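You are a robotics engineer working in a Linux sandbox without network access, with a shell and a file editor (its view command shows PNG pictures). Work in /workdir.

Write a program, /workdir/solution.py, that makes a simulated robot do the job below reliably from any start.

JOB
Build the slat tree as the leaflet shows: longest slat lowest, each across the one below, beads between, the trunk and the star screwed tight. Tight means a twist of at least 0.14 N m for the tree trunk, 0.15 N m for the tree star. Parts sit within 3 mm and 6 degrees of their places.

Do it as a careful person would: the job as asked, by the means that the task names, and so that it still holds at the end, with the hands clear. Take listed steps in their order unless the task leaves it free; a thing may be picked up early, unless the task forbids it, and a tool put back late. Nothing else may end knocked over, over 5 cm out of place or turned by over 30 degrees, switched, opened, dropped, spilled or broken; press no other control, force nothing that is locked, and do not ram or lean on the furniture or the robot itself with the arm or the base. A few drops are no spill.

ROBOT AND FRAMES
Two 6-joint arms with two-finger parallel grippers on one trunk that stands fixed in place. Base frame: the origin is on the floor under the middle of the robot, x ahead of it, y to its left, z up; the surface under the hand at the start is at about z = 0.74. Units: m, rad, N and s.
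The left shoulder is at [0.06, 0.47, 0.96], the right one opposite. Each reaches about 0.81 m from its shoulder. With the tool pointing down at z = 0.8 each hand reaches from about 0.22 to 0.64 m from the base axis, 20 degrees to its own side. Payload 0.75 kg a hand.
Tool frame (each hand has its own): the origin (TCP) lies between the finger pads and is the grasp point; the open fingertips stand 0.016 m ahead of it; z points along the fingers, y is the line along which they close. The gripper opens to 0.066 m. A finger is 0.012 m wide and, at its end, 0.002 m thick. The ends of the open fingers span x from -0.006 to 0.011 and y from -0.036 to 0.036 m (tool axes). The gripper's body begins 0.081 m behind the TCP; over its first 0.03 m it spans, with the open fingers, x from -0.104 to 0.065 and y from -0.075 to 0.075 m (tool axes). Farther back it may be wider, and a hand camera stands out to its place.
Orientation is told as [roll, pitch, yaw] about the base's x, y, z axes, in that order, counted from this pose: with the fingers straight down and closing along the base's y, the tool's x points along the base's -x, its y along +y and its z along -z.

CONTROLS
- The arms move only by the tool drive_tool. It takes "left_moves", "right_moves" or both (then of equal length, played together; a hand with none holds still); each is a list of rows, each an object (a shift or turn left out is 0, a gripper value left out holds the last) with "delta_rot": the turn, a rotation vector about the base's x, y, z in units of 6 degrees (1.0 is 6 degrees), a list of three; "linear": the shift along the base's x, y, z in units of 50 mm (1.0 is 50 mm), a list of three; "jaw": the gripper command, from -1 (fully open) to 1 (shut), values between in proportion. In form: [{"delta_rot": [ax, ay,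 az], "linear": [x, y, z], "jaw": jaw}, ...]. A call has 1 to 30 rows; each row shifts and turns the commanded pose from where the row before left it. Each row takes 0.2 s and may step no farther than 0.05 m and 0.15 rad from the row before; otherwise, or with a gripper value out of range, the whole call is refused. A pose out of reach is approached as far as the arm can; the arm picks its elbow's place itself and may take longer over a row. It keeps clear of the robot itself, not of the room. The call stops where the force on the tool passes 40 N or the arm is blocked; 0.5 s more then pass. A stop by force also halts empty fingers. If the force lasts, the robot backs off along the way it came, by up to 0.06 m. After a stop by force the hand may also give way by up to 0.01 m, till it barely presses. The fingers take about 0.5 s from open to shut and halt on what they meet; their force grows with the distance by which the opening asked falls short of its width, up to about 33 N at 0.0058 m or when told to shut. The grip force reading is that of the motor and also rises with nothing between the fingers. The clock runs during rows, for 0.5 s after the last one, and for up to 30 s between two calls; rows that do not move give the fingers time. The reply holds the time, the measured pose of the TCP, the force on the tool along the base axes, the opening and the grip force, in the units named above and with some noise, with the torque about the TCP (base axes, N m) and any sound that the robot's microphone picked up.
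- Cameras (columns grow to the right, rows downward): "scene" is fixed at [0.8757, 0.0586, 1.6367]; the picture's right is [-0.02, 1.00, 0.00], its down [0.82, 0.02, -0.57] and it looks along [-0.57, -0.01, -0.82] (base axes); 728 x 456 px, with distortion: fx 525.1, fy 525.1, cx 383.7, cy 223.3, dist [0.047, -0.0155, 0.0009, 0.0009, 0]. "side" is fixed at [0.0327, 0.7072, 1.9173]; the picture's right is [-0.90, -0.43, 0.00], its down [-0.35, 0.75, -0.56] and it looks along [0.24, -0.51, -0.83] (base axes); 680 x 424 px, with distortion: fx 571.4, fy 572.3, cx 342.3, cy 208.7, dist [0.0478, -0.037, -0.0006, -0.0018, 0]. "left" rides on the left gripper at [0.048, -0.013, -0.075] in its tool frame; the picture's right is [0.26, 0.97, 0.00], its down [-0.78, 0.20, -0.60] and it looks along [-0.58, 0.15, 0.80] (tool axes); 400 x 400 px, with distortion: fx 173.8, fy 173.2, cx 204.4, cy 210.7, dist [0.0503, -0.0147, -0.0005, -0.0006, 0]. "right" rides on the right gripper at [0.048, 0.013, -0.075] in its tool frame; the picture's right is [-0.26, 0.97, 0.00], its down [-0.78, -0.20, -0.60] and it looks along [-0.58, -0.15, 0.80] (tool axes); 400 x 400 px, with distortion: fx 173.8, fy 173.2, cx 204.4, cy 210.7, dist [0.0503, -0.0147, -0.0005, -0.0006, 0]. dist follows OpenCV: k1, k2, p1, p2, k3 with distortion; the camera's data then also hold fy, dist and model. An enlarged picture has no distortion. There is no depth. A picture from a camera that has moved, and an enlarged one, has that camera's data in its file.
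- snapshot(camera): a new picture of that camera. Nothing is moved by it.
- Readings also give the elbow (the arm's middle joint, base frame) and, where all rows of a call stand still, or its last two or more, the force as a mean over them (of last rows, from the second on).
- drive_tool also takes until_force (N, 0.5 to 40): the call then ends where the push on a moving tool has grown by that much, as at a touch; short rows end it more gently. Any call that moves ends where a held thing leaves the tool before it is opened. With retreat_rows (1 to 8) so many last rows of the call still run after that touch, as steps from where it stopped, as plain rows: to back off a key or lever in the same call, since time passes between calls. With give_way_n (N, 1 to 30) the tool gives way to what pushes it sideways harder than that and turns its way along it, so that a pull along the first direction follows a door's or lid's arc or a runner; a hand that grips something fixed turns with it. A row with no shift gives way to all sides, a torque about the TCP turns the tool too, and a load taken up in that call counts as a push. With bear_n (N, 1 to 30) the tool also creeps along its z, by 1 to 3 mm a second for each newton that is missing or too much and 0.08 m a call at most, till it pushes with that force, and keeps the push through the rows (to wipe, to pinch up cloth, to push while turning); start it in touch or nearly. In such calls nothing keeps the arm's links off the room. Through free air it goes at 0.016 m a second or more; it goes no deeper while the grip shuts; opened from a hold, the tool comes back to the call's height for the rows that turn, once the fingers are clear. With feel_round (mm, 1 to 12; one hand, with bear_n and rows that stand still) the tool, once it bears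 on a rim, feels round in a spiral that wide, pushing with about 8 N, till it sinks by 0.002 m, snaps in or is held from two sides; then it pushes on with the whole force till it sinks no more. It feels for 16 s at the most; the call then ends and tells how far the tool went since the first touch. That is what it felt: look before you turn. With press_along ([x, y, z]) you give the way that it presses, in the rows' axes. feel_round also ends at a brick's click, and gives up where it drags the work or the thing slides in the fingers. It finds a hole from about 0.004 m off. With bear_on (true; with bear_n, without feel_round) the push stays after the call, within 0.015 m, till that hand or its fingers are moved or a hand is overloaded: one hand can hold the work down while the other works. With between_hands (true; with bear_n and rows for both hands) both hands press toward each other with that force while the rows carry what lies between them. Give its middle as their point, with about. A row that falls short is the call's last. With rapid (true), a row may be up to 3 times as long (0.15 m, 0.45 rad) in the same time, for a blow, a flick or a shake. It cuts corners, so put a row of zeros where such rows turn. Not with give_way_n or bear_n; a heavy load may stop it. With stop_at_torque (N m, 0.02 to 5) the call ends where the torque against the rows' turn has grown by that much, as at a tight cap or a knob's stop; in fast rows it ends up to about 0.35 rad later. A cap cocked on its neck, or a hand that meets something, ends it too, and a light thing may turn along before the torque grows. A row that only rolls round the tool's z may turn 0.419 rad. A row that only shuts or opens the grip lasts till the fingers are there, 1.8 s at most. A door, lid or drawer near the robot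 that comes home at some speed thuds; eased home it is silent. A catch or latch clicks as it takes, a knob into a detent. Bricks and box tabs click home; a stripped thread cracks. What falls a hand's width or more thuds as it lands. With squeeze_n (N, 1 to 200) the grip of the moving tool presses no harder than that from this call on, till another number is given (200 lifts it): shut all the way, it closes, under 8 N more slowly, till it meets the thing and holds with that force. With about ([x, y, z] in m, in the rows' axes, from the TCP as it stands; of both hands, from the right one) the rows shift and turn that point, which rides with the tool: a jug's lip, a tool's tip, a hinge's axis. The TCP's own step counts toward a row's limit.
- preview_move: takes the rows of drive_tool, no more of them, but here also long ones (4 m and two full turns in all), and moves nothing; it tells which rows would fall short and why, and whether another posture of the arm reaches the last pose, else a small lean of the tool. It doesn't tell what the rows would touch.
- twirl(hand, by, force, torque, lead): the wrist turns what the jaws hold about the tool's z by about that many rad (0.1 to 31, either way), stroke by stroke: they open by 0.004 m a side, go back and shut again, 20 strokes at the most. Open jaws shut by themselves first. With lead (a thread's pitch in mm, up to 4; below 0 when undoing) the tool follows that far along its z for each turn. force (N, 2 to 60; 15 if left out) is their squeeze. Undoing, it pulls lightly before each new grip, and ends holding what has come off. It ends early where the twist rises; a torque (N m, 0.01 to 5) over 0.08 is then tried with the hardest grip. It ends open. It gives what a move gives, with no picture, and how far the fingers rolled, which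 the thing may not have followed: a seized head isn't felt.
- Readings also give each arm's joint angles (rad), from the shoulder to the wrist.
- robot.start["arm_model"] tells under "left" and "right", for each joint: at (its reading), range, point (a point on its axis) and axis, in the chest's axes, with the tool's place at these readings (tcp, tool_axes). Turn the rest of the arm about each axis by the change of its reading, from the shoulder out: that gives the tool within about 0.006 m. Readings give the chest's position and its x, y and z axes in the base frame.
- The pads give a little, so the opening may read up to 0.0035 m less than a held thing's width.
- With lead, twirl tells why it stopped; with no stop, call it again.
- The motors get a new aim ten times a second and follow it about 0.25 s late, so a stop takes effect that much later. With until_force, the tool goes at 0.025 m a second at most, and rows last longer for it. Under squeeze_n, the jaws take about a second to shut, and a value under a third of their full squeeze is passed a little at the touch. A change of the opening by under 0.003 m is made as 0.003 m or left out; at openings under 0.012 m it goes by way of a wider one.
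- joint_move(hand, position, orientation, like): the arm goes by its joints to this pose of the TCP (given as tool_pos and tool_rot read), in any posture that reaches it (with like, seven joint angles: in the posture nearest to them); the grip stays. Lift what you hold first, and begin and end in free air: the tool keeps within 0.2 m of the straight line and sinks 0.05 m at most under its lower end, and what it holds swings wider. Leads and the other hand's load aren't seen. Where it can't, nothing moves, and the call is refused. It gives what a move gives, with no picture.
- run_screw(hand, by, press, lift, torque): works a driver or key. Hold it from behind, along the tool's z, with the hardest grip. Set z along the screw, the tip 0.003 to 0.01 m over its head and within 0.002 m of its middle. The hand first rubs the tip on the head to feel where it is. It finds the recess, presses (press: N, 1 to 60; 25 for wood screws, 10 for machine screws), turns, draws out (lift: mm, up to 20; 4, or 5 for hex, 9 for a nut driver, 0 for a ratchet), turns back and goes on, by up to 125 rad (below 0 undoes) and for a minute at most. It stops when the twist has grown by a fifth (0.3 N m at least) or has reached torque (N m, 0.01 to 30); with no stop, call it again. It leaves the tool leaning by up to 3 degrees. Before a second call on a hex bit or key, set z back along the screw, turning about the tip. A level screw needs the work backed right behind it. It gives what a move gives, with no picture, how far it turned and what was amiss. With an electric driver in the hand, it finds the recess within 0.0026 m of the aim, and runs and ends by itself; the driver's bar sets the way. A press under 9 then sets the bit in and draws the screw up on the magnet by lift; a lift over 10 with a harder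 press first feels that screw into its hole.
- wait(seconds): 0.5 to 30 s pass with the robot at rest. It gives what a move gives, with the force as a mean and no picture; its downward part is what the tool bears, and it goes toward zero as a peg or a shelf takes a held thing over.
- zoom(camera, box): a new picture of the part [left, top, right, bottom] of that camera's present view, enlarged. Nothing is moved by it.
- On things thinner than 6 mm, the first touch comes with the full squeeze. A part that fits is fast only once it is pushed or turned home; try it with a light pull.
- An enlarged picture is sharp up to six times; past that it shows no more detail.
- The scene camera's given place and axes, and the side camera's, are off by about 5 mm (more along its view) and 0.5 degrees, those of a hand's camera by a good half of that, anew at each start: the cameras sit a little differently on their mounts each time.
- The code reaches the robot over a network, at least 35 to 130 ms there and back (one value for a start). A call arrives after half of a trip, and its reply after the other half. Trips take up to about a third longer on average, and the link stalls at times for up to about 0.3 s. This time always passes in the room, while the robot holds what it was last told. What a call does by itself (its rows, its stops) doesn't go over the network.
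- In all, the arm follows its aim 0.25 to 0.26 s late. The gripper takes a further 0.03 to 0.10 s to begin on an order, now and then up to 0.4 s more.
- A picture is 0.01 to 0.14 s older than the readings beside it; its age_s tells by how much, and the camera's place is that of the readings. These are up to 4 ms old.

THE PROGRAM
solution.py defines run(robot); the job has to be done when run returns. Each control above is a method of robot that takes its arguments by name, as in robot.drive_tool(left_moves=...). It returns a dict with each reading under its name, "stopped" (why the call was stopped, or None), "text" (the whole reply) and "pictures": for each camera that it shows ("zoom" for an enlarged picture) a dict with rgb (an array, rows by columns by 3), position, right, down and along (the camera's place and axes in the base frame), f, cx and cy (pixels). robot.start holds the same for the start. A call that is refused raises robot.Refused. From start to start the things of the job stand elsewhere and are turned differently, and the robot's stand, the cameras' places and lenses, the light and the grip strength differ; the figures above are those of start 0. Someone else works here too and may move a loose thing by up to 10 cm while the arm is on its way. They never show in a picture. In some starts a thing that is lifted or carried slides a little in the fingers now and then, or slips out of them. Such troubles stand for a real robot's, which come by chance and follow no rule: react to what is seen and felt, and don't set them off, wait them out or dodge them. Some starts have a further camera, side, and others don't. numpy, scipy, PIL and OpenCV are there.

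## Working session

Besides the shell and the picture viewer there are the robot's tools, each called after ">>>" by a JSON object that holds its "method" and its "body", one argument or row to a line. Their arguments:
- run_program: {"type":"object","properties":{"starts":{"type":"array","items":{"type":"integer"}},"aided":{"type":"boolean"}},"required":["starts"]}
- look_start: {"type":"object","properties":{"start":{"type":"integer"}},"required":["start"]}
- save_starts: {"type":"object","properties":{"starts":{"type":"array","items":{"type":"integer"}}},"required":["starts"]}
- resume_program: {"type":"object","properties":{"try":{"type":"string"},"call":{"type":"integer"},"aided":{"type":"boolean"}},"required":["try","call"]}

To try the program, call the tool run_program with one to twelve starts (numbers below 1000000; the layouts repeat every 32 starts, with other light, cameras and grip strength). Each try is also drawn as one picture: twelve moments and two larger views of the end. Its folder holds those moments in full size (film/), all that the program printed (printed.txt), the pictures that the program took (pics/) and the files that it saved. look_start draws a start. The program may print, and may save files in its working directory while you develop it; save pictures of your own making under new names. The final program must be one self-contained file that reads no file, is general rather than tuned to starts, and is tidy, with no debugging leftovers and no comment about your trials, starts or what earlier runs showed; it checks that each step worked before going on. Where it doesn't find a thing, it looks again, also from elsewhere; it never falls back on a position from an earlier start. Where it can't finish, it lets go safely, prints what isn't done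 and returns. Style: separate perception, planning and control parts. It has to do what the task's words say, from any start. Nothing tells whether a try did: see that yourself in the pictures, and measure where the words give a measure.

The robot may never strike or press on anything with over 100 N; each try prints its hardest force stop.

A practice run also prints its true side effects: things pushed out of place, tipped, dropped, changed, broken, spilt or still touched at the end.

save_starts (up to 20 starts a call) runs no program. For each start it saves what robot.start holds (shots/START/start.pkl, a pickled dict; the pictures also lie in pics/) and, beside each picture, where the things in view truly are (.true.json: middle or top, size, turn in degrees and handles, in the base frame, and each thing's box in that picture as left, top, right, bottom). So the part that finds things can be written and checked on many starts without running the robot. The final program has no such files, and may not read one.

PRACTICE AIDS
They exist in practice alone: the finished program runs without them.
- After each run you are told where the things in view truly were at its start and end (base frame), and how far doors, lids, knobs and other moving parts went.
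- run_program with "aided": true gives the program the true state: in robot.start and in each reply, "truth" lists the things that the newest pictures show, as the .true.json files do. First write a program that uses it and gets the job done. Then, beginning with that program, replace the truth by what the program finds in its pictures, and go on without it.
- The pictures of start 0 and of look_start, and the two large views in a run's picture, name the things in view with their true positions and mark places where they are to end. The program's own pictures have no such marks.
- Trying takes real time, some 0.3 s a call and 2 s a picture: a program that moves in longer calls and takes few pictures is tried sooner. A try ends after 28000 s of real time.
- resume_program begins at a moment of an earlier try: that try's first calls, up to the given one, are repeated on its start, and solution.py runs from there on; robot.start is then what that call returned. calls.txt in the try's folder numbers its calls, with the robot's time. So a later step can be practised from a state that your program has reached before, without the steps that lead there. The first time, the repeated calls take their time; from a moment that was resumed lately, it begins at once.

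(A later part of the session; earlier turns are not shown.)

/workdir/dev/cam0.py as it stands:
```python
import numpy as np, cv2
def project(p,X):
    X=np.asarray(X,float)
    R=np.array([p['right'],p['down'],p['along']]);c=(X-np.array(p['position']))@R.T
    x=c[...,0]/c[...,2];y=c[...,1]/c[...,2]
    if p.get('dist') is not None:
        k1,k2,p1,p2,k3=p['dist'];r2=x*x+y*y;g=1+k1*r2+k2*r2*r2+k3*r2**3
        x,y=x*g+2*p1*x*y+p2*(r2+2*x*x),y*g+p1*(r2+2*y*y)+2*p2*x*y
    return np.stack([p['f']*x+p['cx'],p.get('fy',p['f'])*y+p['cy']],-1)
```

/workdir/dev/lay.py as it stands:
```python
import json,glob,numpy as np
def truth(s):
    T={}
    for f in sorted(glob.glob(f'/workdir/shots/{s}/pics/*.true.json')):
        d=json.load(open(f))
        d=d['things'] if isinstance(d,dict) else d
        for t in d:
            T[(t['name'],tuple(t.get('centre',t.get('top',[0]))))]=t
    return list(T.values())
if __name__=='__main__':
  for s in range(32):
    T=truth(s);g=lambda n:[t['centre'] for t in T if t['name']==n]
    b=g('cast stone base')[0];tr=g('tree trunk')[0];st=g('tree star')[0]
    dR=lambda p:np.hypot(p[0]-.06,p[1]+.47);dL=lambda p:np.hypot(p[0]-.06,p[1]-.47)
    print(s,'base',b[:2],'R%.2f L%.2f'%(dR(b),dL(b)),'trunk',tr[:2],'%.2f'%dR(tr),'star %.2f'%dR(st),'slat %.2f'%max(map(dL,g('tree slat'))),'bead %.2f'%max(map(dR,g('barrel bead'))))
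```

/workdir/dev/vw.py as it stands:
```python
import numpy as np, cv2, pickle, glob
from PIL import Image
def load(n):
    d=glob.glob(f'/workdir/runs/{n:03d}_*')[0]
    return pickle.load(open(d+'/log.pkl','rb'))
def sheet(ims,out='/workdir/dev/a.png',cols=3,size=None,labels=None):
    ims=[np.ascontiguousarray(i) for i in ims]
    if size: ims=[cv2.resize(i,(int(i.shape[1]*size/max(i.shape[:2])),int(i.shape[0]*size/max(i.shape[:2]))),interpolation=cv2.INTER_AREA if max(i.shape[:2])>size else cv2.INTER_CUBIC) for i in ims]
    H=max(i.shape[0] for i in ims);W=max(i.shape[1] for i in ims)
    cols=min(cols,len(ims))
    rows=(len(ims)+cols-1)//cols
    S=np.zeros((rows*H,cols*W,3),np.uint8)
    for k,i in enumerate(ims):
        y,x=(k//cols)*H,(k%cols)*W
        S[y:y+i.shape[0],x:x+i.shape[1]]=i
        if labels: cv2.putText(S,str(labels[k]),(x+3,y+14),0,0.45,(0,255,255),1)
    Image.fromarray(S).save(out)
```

View /workdir/dev/a.png

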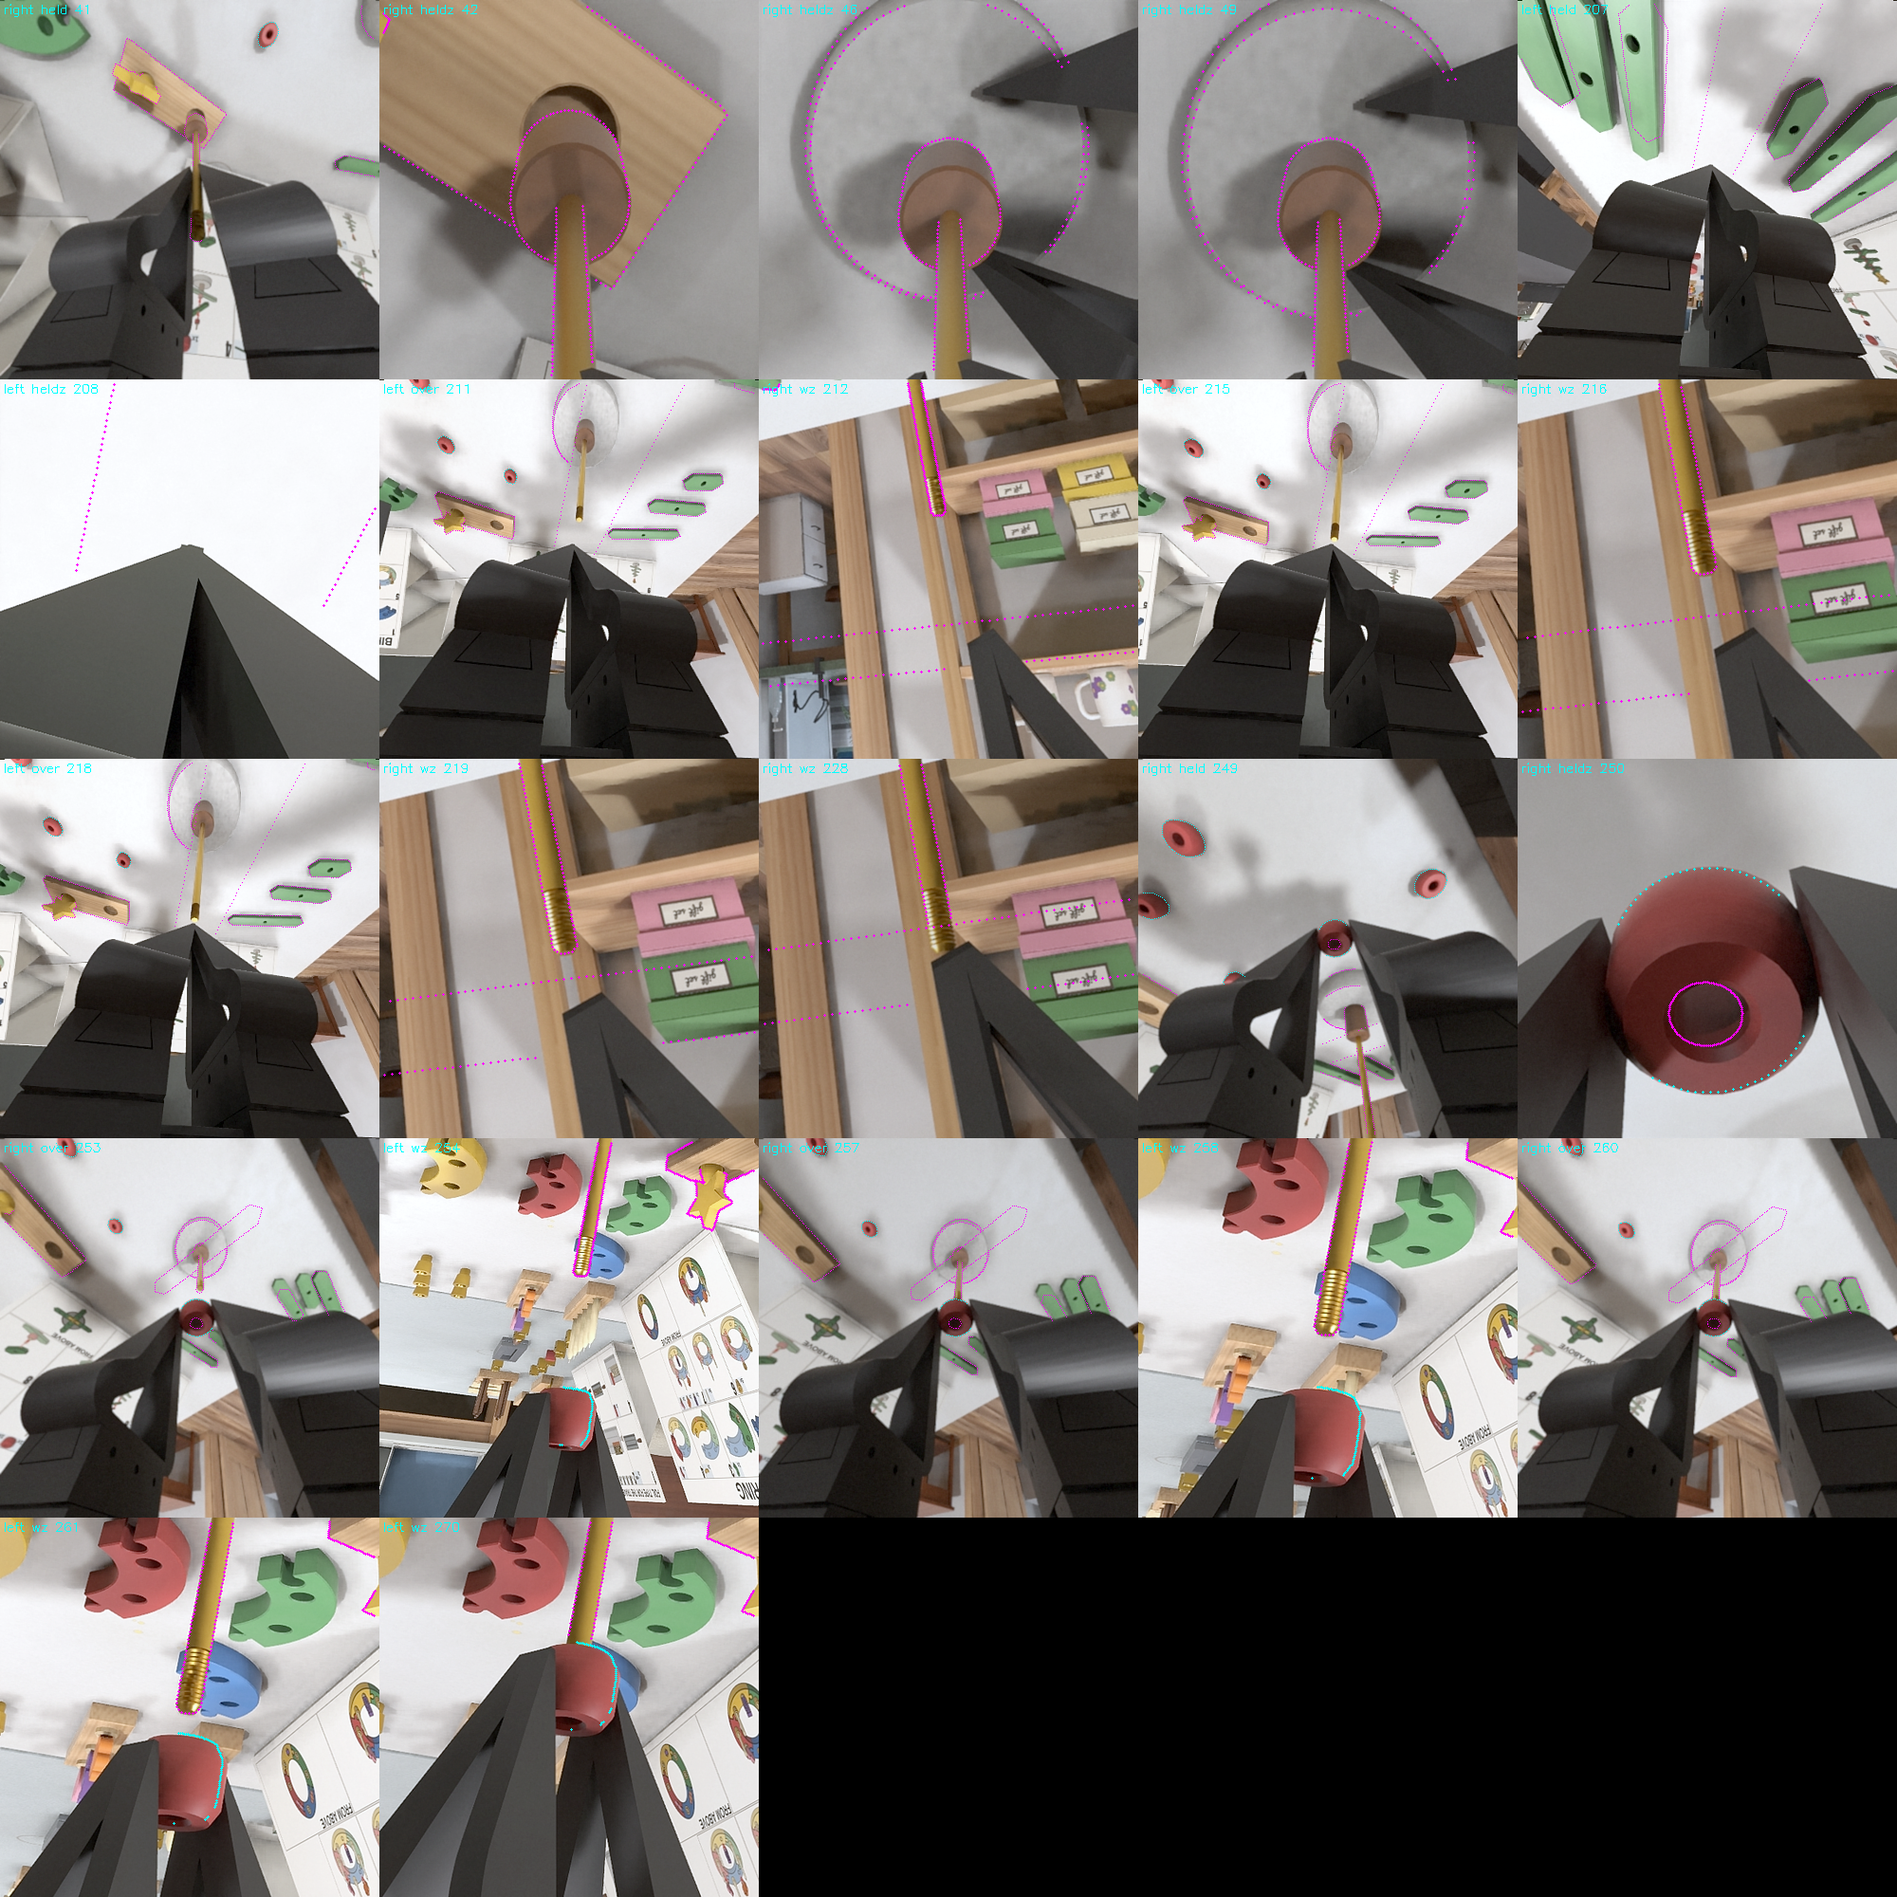

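```bash
cd /workdir/dev; cat > q.py <<'E'
from lib import *
D=load(14)
for e in D['log']:
    if 55<=e['n']<=105 and e['kind']=='move' and e['call']=='drive_tool':
        m=e['args']['right_moves'];print(e['n'],len(m),list(m[0])[0],np.array(e['r']['right_tool_pos'])*1000,np.array(e['r']['right_tool_rot'])*1000,np.array(e['r']['right_joint angles'])*1000)
E
python q.py
```

```text
55 4 linear [359.2 -17.4 923.9] [-10. -17. 995.] [ 991.  707.    0.  949.  -10. 1468.   -3.]
59 1 jaw [359.4 -17.  923.4] [-10. -21. 995.] [ 991.  707.    0.  951.  -10. 1463.   -3.]
60 9 delta_rot [358.9 -19.3 921.8] [    9.    17. -2698.] [  991.   707.     0.   958.   -16.  1466. -2594.]
61 1 jaw [356.9 -17.7 922.3] [    7.    17. -2693.] [  997.   705.     0.   956.   -16.  1466. -2592.]
62 5 delta_rot [358.2 -18.1 923.4] [ -12.   12. 2742.] [  991.   705.     0.   955.   -10.  1468. -1751.]
63 5 delta_rot [358.5 -17.6 923.7] [ -19.   -3. 1894.] [ 991.  705.    0.  955.   -9. 1466. -902.]
64 5 delta_rot [359.1 -17.2 923.4] [ -12.  -19. 1042.] [ 991.  705.    0.  955.  -12. 1463.  -51.]
65 5 delta_rot [359.5 -17.6 923.3] [  5. -24. 193.] [ 991.  703.    0.  956.  -14. 1461.  798.]
66 5 delta_rot [358.3 -17.4 922.1] [  21.  -14. -656.] [ 993.  703.    0.  963.  -16. 1456. 1649.]
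67 5 delta_rot [358.4 -19.2 922.1] [   25.    -2. -1506.] [ 993.  703.    0.  963.  -19. 1461. 2501.]
70 1 jaw [358.7 -19.2 922.2] [   24.    -2. -1508.] [ 993.  703.    0.  963.  -21. 1461. 2501.]
71 15 delta_rot [357.8 -18.6 923.5] [    5.    19. -2691.] [  993.   702.     0.   960.   -14.  1466. -2599.]
72 1 jaw [358.7 -19.6 923.5] [    7.    20. -2691.] [  991.   702.     0.   960.   -16.  1466. -2601.]
73 5 delta_rot [358.6 -18.7 923.5] [ -12.   17. 2752.] [  991.   702.     0.   960.   -16.  1464. -1761.]
74 5 delta_rot [359.2 -18.2 923.5] [ -24.   -4. 1897.] [ 991.  702.    0.  962.  -14. 1457. -906.]
75 5 delta_rot [360.2 -18.7 923.5] [ -12.  -21. 1044.] [ 988.  702.    0.  962.  -12. 1457.  -54.]
76 5 delta_rot [360.8 -19.2 923.2] [  4. -26. 202.] [ 988.  702.    0.  962.  -16. 1457.  787.]
77 5 delta_rot [360.6 -20.  923.2] [  18.  -16. -653.] [ 988.  702.    0.  962.  -16. 1461. 1641.]
78 5 delta_rot [359.9 -20.4 923. ] [   21.     0. -1504.] [ 990.  702.    0.  962.  -16. 1464. 2494.]
81 1 jaw [358.7 -18.9 923.7] [   22.     2. -1506.] [ 991.  702.    0.  960.  -16. 1464. 2499.]
82 15 delta_rot [358.5 -18.1 925.9] [    2.    23. -2697.] [  991.   702.     0.   955.   -14.  1468. -2594.]
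83 1 jaw [359.4 -19.5 925.1] [    5.    21. -2693.] [  990.   702.     0.   956.   -16.  1468. -2599.]
84 5 delta_rot [359.8 -19.3 925. ] [ -14.   17. 2747.] [  990.   702.     0.   956.   -16.  1468. -1756.]
85 5 delta_rot [360.1 -19.1 924.9] [ -21.   -2. 1897.] [ 988.  702.    0.  956.  -12. 1466. -909.]
86 5 delta_rot [360.3 -19.1 924.7] [ -14.  -19. 1050.] [ 988.  702.    0.  958.  -12. 1464.  -61.]
87 5 delta_rot [360.3 -19.2 924.6] [  4. -22. 193.] [ 988.  702.    0.  958.  -14. 1464.  794.]
88 5 delta_rot [360.2 -19.3 924.4] [  19.  -16. -656.] [ 990.  702.    0.  958.  -16. 1463. 1646.]
89 5 delta_rot [360.3 -19.4 924.2] [   25.     3. -1506.] [ 990.  702.    0.  960.  -17. 1463. 2498.]
92 1 jaw [360.1 -17.8 924.2] [   28.     9. -1508.] [ 991.  702.    0.  960.  -17. 1456. 2501.]
93 15 delta_rot [359.4 -17.5 927. ] [    0.    28. -2691.] [  991.   700.     0.   953.   -14.  1466. -2599.]
94 1 jaw [360.8 -18.9 926.7] [    2.    26. -2695.] [  988.   700.     0.   953.   -16.  1466. -2601.]
95 8 delta_rot [360.7 -19.  926.7] [ -17.   17. 2742.] [  988.   702.     0.   951.   -16.  1470. -1754.]
96 8 delta_rot [360.4 -19.4 926.5] [ -23.   -3. 1895.] [ 986.  700.    0.  953.  -12. 1470. -908.]
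97 8 delta_rot [360.3 -19.1 926.3] [ -12.  -19. 1044.] [ 988.  700.    0.  955.  -12. 1466.  -56.]
98 8 delta_rot [360.2 -18.8 926.2] [  7. -26. 190.] [ 988.  698.    0.  958.  -12. 1463.  798.]
99 8 delta_rot [360.1 -18.8 926.1] [  24.  -14. -653.] [ 990.  696.    0.  960.  -14. 1461. 1642.]
100 8 delta_rot [360.1 -18.9 926.1] [   26.     7. -1503.] [ 990.  698.    0.  960.  -16. 1463. 2492.]
103 1 jaw [360.2 -18.1 926.8] [   26.    11. -1512.] [ 990.  698.    0.  956.  -14. 1463. 2501.]
104 15 delta_rot [359.7 -18.1 928.5] [    0.    26. -2696.] [  991.   698.     0.   951.   -14.  1470. -2597.]
105 1 jaw [360.6 -19.1 928.3] [    4.    26. -2691.] [  990.   698.     0.   951.   -16.  1471. -2602.]
```

```bash
cd /workdir/dev; cat > q.py <<'E'
from lay import *
for s in range(32):
    T=truth(s);g=lambda n:[t for t in T if t['name']==n]
    b=g('cast stone base')[0]['centre'];tr=g('tree trunk')[0]['centre'];S=g('tree star')[0];st=S['centre']
    dR=lambda p:np.hypot(p[0]-.06,p[1]+.47);dL=lambda p:np.hypot(p[0]-.06,p[1]-.47)
    az=np.degrees(np.arctan2(st[1]+.47,st[0]-.06))
    xs=min(t['centre'][0] for t in T if t['name'] in('tree slat','barrel bead'))
    print(s,'base',b[:2],'R%.2f L%.2f'%(dR(b),dL(b)),'trunk',tr[:2],'%.2f'%dR(tr),'star',st[:2],'%.2f'%dR(st),'delta %.0f'%((S['yaw']-az+90)%180-90),'slat %.2f'%max(dL(t['centre']) for t in g('tree slat')),'bead %.2f'%max(dR(t['centre']) for t in g('barrel bead')),'minx',xs,len(g('barrel bead')),len(g('tree slat')))
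E
python q.py
```

```text
0 base [0.321, 0.051] R0.58 L0.49 trunk [0.513, -0.091] 0.59 star [0.5, -0.17] 0.53 delta 46 slat 0.58 bead 0.65 minx 0.293 5 6
1 base [0.48, -0.001] R0.63 L0.63 trunk [0.501, -0.162] 0.54 star [0.507, -0.241] 0.50 delta 68 slat 0.52 bead 0.51 minx 0.258 5 6
2 base [0.414, -0.03] R0.56 L0.61 trunk [0.446, -0.194] 0.47 star [0.474, -0.269] 0.46 delta 84 slat 0.53 bead 0.42 minx 0.19 5 6
3 base [0.437, 0.06] R0.65 L0.56 trunk [0.556, -0.157] 0.59 star [0.553, -0.237] 0.55 delta 63 slat 0.63 bead 0.58 minx 0.278 5 6
4 base [0.308, -0.024] R0.51 L0.55 trunk [0.519, -0.098] 0.59 star [0.55, -0.171] 0.57 delta 82 slat 0.55 bead 0.56 minx 0.285 5 6
5 base [0.391, 0.109] R0.67 L0.49 trunk [0.493, -0.06] 0.60 star [0.476, -0.138] 0.53 delta 38 slat 0.48 bead 0.56 minx 0.242 5 6
6 base [0.409, 0.044] R0.62 L0.55 trunk [0.442, -0.125] 0.51 star [0.446, -0.205] 0.47 delta 59 slat 0.51 bead 0.54 minx 0.228 5 6
7 base [0.439, 0.083] R0.67 L0.54 trunk [0.61, -0.128] 0.65 star [0.58, -0.202] 0.58 delta 41 slat 0.64 bead 0.72 minx 0.33 5 6
8 base [0.399, -0.002] R0.58 L0.58 trunk [0.52, -0.07] 0.61 star [0.527, -0.149] 0.57 delta 60 slat 0.59 bead 0.49 minx 0.249 5 6
9 base [0.493, 0.083] R0.70 L0.58 trunk [0.549, -0.064] 0.64 star [0.552, -0.144] 0.59 delta 58 slat 0.56 bead 0.57 minx 0.286 5 6
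10 base [0.564, 0.093] R0.76 L0.63 trunk [0.545, -0.049] 0.64 star [0.562, -0.127] 0.61 delta 68 slat 0.60 bead 0.59 minx 0.349 5 6
11 base [0.392, -0.035] R0.55 L0.60 trunk [0.513, -0.197] 0.53 star [0.5, -0.276] 0.48 delta 56 slat 0.60 bead 0.48 minx 0.268 5 6
12 base [0.401, 0.001] R0.58 L0.58 trunk [0.555, -0.165] 0.58 star [0.599, -0.231] 0.59 delta -80 slat 0.64 bead 0.59 minx 0.316 5 6
13 base [0.474, 0.051] R0.67 L0.59 trunk [0.553, -0.073] 0.63 star [0.549, -0.153] 0.58 delta 54 slat 0.61 bead 0.57 minx 0.283 5 6
14 base [0.429, -0.038] R0.57 L0.63 trunk [0.455, -0.242] 0.46 star [0.449, -0.322] 0.42 delta 65 slat 0.56 bead 0.42 minx 0.237 5 6
15 base [0.59, 0.116] R0.79 L0.64 trunk [0.54, -0.126] 0.59 star [0.535, -0.206] 0.54 delta 57 slat 0.62 bead 0.71 minx 0.346 5 6
16 base [0.477, 0.081] R0.69 L0.57 trunk [0.528, -0.069] 0.62 star [0.497, -0.143] 0.55 delta 30 slat 0.56 bead 0.55 minx 0.303 5 6
17 base [0.456, -0.017] R0.60 L0.63 trunk [0.449, -0.193] 0.48 star [0.465, -0.272] 0.45 delta 76 slat 0.58 bead 0.49 minx 0.247 5 6
18 base [0.388, 0.093] R0.65 L0.50 trunk [0.497, -0.034] 0.62 star [0.525, -0.109] 0.59 delta 72 slat 0.56 bead 0.53 minx 0.217 5 6
19 base [0.357, -0.018] R0.54 L0.57 trunk [0.54, -0.215] 0.54 star [0.514, -0.291] 0.49 delta 49 slat 0.60 bead 0.49 minx 0.221 5 6
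20 base [0.478, -0.031] R0.61 L0.65 trunk [0.499, -0.169] 0.53 star [0.534, -0.241] 0.53 delta -90 slat 0.59 bead 0.49 minx 0.28 5 6
21 base [0.417, -0.035] R0.56 L0.62 trunk [0.442, -0.221] 0.46 star [0.482, -0.291] 0.46 delta -83 slat 0.58 bead 0.50 minx 0.256 5 6
22 base [0.377, 0.056] R0.61 L0.52 trunk [0.517, -0.121] 0.58 star [0.479, -0.191] 0.50 delta 28 slat 0.54 bead 0.48 minx 0.231 5 6
23 base [0.487, 0.0] R0.64 L0.64 trunk [0.561, -0.13] 0.61 star [0.557, -0.21] 0.56 delta 59 slat 0.51 bead 0.56 minx 0.224 5 6
24 base [0.479, 0.035] R0.66 L0.60 trunk [0.608, -0.062] 0.68 star [0.599, -0.142] 0.63 delta 53 slat 0.61 bead 0.56 minx 0.33 5 6
25 base [0.357, 0.017] R0.57 L0.54 trunk [0.61, -0.041] 0.70 star [0.605, -0.121] 0.65 delta 53 slat 0.67 bead 0.50 minx 0.346 5 6
26 base [0.373, 0.022] R0.58 L0.55 trunk [0.578, -0.035] 0.68 star [0.595, -0.113] 0.64 delta 68 slat 0.65 bead 0.58 minx 0.348 5 6
27 base [0.352, 0.049] R0.60 L0.51 trunk [0.618, -0.068] 0.69 star [0.579, -0.138] 0.62 delta 28 slat 0.63 bead 0.65 minx 0.342 5 6
28 base [0.399, -0.025] R0.56 L0.60 trunk [0.495, -0.207] 0.51 star [0.491, -0.287] 0.47 delta 65 slat 0.66 bead 0.48 minx 0.282 5 6
29 base [0.438, 0.048] R0.64 L0.57 trunk [0.539, -0.089] 0.61 star [0.57, -0.162] 0.60 delta 82 slat 0.64 bead 0.56 minx 0.283 5 6
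30 base [0.373, -0.107] R0.48 L0.66 trunk [0.483, -0.267] 0.47 star [0.48, -0.347] 0.44 delta 72 slat 0.62 bead 0.53 minx 0.231 5 6
31 base [0.565, 0.026] R0.71 L0.67 trunk [0.642, -0.115] 0.68 star [0.641, -0.195] 0.64 delta 64 slat 0.68 bead 0.61 minx 0.383 5 6
```

```bash
cd /workdir/dev; cat > q.py <<'E'
from lay import *
import collections
names=collections.Counter()
for s in range(32):
    T=truth(s);g=lambda n:[t for t in T if t['name']==n]
    for t in T: names[t['name']]+=1
    out=[]
    for l in g('leaflet'):
        a=np.radians(l['yaw']);u=np.array([np.cos(a),np.sin(a)]);n=np.array([-u[1],u[0]]);n*=np.sign(n[0]);c=np.array(l['centre'][:2])
        gaps=[]
        for t in T:
            if t['name'] in('tree slat','barrel bead','tree trunk','tree star','cast stone base'):
                d=np.array(t['centre'][:2])-c
                gaps.append((round(float(np.hypot(max(0,-d@n-l['size'][1]/2),max(0,abs(d@u)-l['size'][0]/2))),3),t['name'][-4:]))
        out.append((l['centre'],l['size'],l['yaw'],l['tilt'],sorted(gaps)[:2]))
    print(s,out,'ring ymax',max([t['centre'][1] for t in g('ring quarter')],default=None))
print(names)
E
python q.py; cat ortho.py
```

```text
0 [] ring ymax -0.385
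1 [([0.675, -0.004, 0.873], [0.42, 0.193, 0.265], -90.0, 0, [(0.063, 'slat'), (0.076, 'star')])] ring ymax None
2 [] ring ymax -0.435
3 [] ring ymax -0.385
4 [] ring ymax -0.385
5 [] ring ymax -0.285
6 [] ring ymax -0.385
7 [] ring ymax -0.385
8 [] ring ymax -0.435
9 [] ring ymax -0.335
10 [] ring ymax -0.335
11 [] ring ymax None
12 [] ring ymax -0.435
13 [] ring ymax -0.385
14 [] ring ymax -0.485
15 [] ring ymax -0.335
16 [] ring ymax -0.385
17 [] ring ymax -0.435
18 [([0.703, 0.012, 0.873], [0.42, 0.193, 0.265], -92.0, 0, [(0.065, 'slat'), (0.077, 'star')])] ring ymax None
19 [] ring ymax -0.435
20 [] ring ymax -0.435
21 [] ring ymax -0.435
22 [([0.698, -0.046, 0.873], [0.42, 0.193, 0.265], -96.0, 0, [(0.076, 'runk'), (0.101, 'slat')])] ring ymax None
23 [] ring ymax -0.385
24 [] ring ymax -0.335
25 [] ring ymax None
26 [] ring ymax -0.435
27 [] ring ymax -0.335
28 [] ring ymax -0.485
29 [] ring ymax None
30 [] ring ymax -0.485
31 [] ring ymax -0.385
Counter({'tree slat': 192, 'barrel bead': 160, 'cast stone base': 32, 'tree trunk': 32, 'tree star': 32, 'trunk holder': 31, 'ring quarter': 26, 'leaflet': 3})
from vw import *
from cam0 import *
import json
ims=[]
for s in range(32):
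    d=pickle.load(open(f'../shots/{s}/start.pkl','rb'))
    xs=np.arange(0.9,0.15,-0.003);ys=np.arange(0.5,-0.5,-0.003)
    X,Y=np.meshgrid(xs,ys,indexing='ij');P=np.stack([X,Y,X*0+0.74],-1)
    o=[]
    for c in('scene','side'):
        p=d['pictures'][c];uv=project(p,P).astype(np.float32)
        o.append(cv2.remap(p['rgb'],uv[...,0],uv[...,1],cv2.INTER_LINEAR))
    im=np.where(((o[0].max(-1)>90)|(o[1].max(-1)<90))[...,None],o[0],o[1]).copy()
    for sy in(0.47,-0.47):
        for r,col in((0.545,(0,0,255)),(0.66,(255,0,255))):
            cv2.circle(im,(int((0.5-sy)/0.003),int((0.9-0.06)/0.003)),int(r/0.003),col,1)
    ims.append(im)
sheet(ims[:16],'a.png',cols=4,labels=range(16));sheet(ims[16:],'b.png',cols=4,labels=range(16,32))
names={}
for s in range(32):
    for c in('scene','side','left','right'):
        for t in json.load(open(f'../shots/{s}/pics/000_{c}.true.json'))['things']:
            names.setdefault(t['name'],{}).setdefault(s,{})[tuple(t['centre'])]=t
for n,v in names.items():
    A=np.array([list(k)+[t['yaw']] for s in v.values() for k,t in s.items()])
    dl=np.hypot(A[:,0]-.06,A[:,1]-.47);dr=np.hypot(A[:,0]-.06,A[:,1]+.47)
    print(n,len(A),A.min(0),A.max(0),'dl %.2f %.2f dr %.2f %.2f'%(dl.min(),dl.max(),dr.min(),dr.max()),list(list(v.values())[0].values())[0]['size'])
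```

```bash
cd /workdir/dev; cat > q.py <<'E'
from vw import *
ims=[pickle.load(open(f'../shots/{s}/start.pkl','rb'))['pictures']['scene'] for s in range(32)]
print(np.round([p['position'] for p in ims],2).tolist())
sheet([p['rgb'] for p in ims[:32]],cols=5,size=390,labels=range(32))
E
python q.py
```

```text
[[0.88, 0.06, 1.64], [0.07, 0.74, 1.38], [0.94, 0.17, 1.44], [0.84, -0.4, 1.42], [-0.06, 0.39, 1.59], [-0.4, -0.35, 1.72], [0.21, 0.75, 1.38], [0.24, -0.62, 1.39], [-0.18, 0.45, 1.37], [0.16, 0.74, 1.49], [0.22, 0.72, 1.44], [0.19, -0.93, 1.74], [0.35, -1.01, 1.5], [0.9, 0.26, 1.55], [0.35, -0.81, 1.39], [0.12, 0.73, 1.4], [1.03, -0.07, 1.47], [0.79, -0.1, 1.61], [0.69, 0.72, 1.34], [0.24, 0.65, 1.4], [0.96, -0.28, 1.48], [0.74, -0.31, 1.57], [1.0, 0.26, 1.38], [0.89, -0.19, 1.49], [0.29, 0.59, 1.57], [0.13, 0.71, 1.35], [-0.16, 0.48, 1.33], [0.2, 0.8, 1.31], [0.34, 0.48, 1.56], [0.98, -0.51, 1.78], [1.05, -0.09, 1.34], [0.42, -0.55, 1.5]]
```

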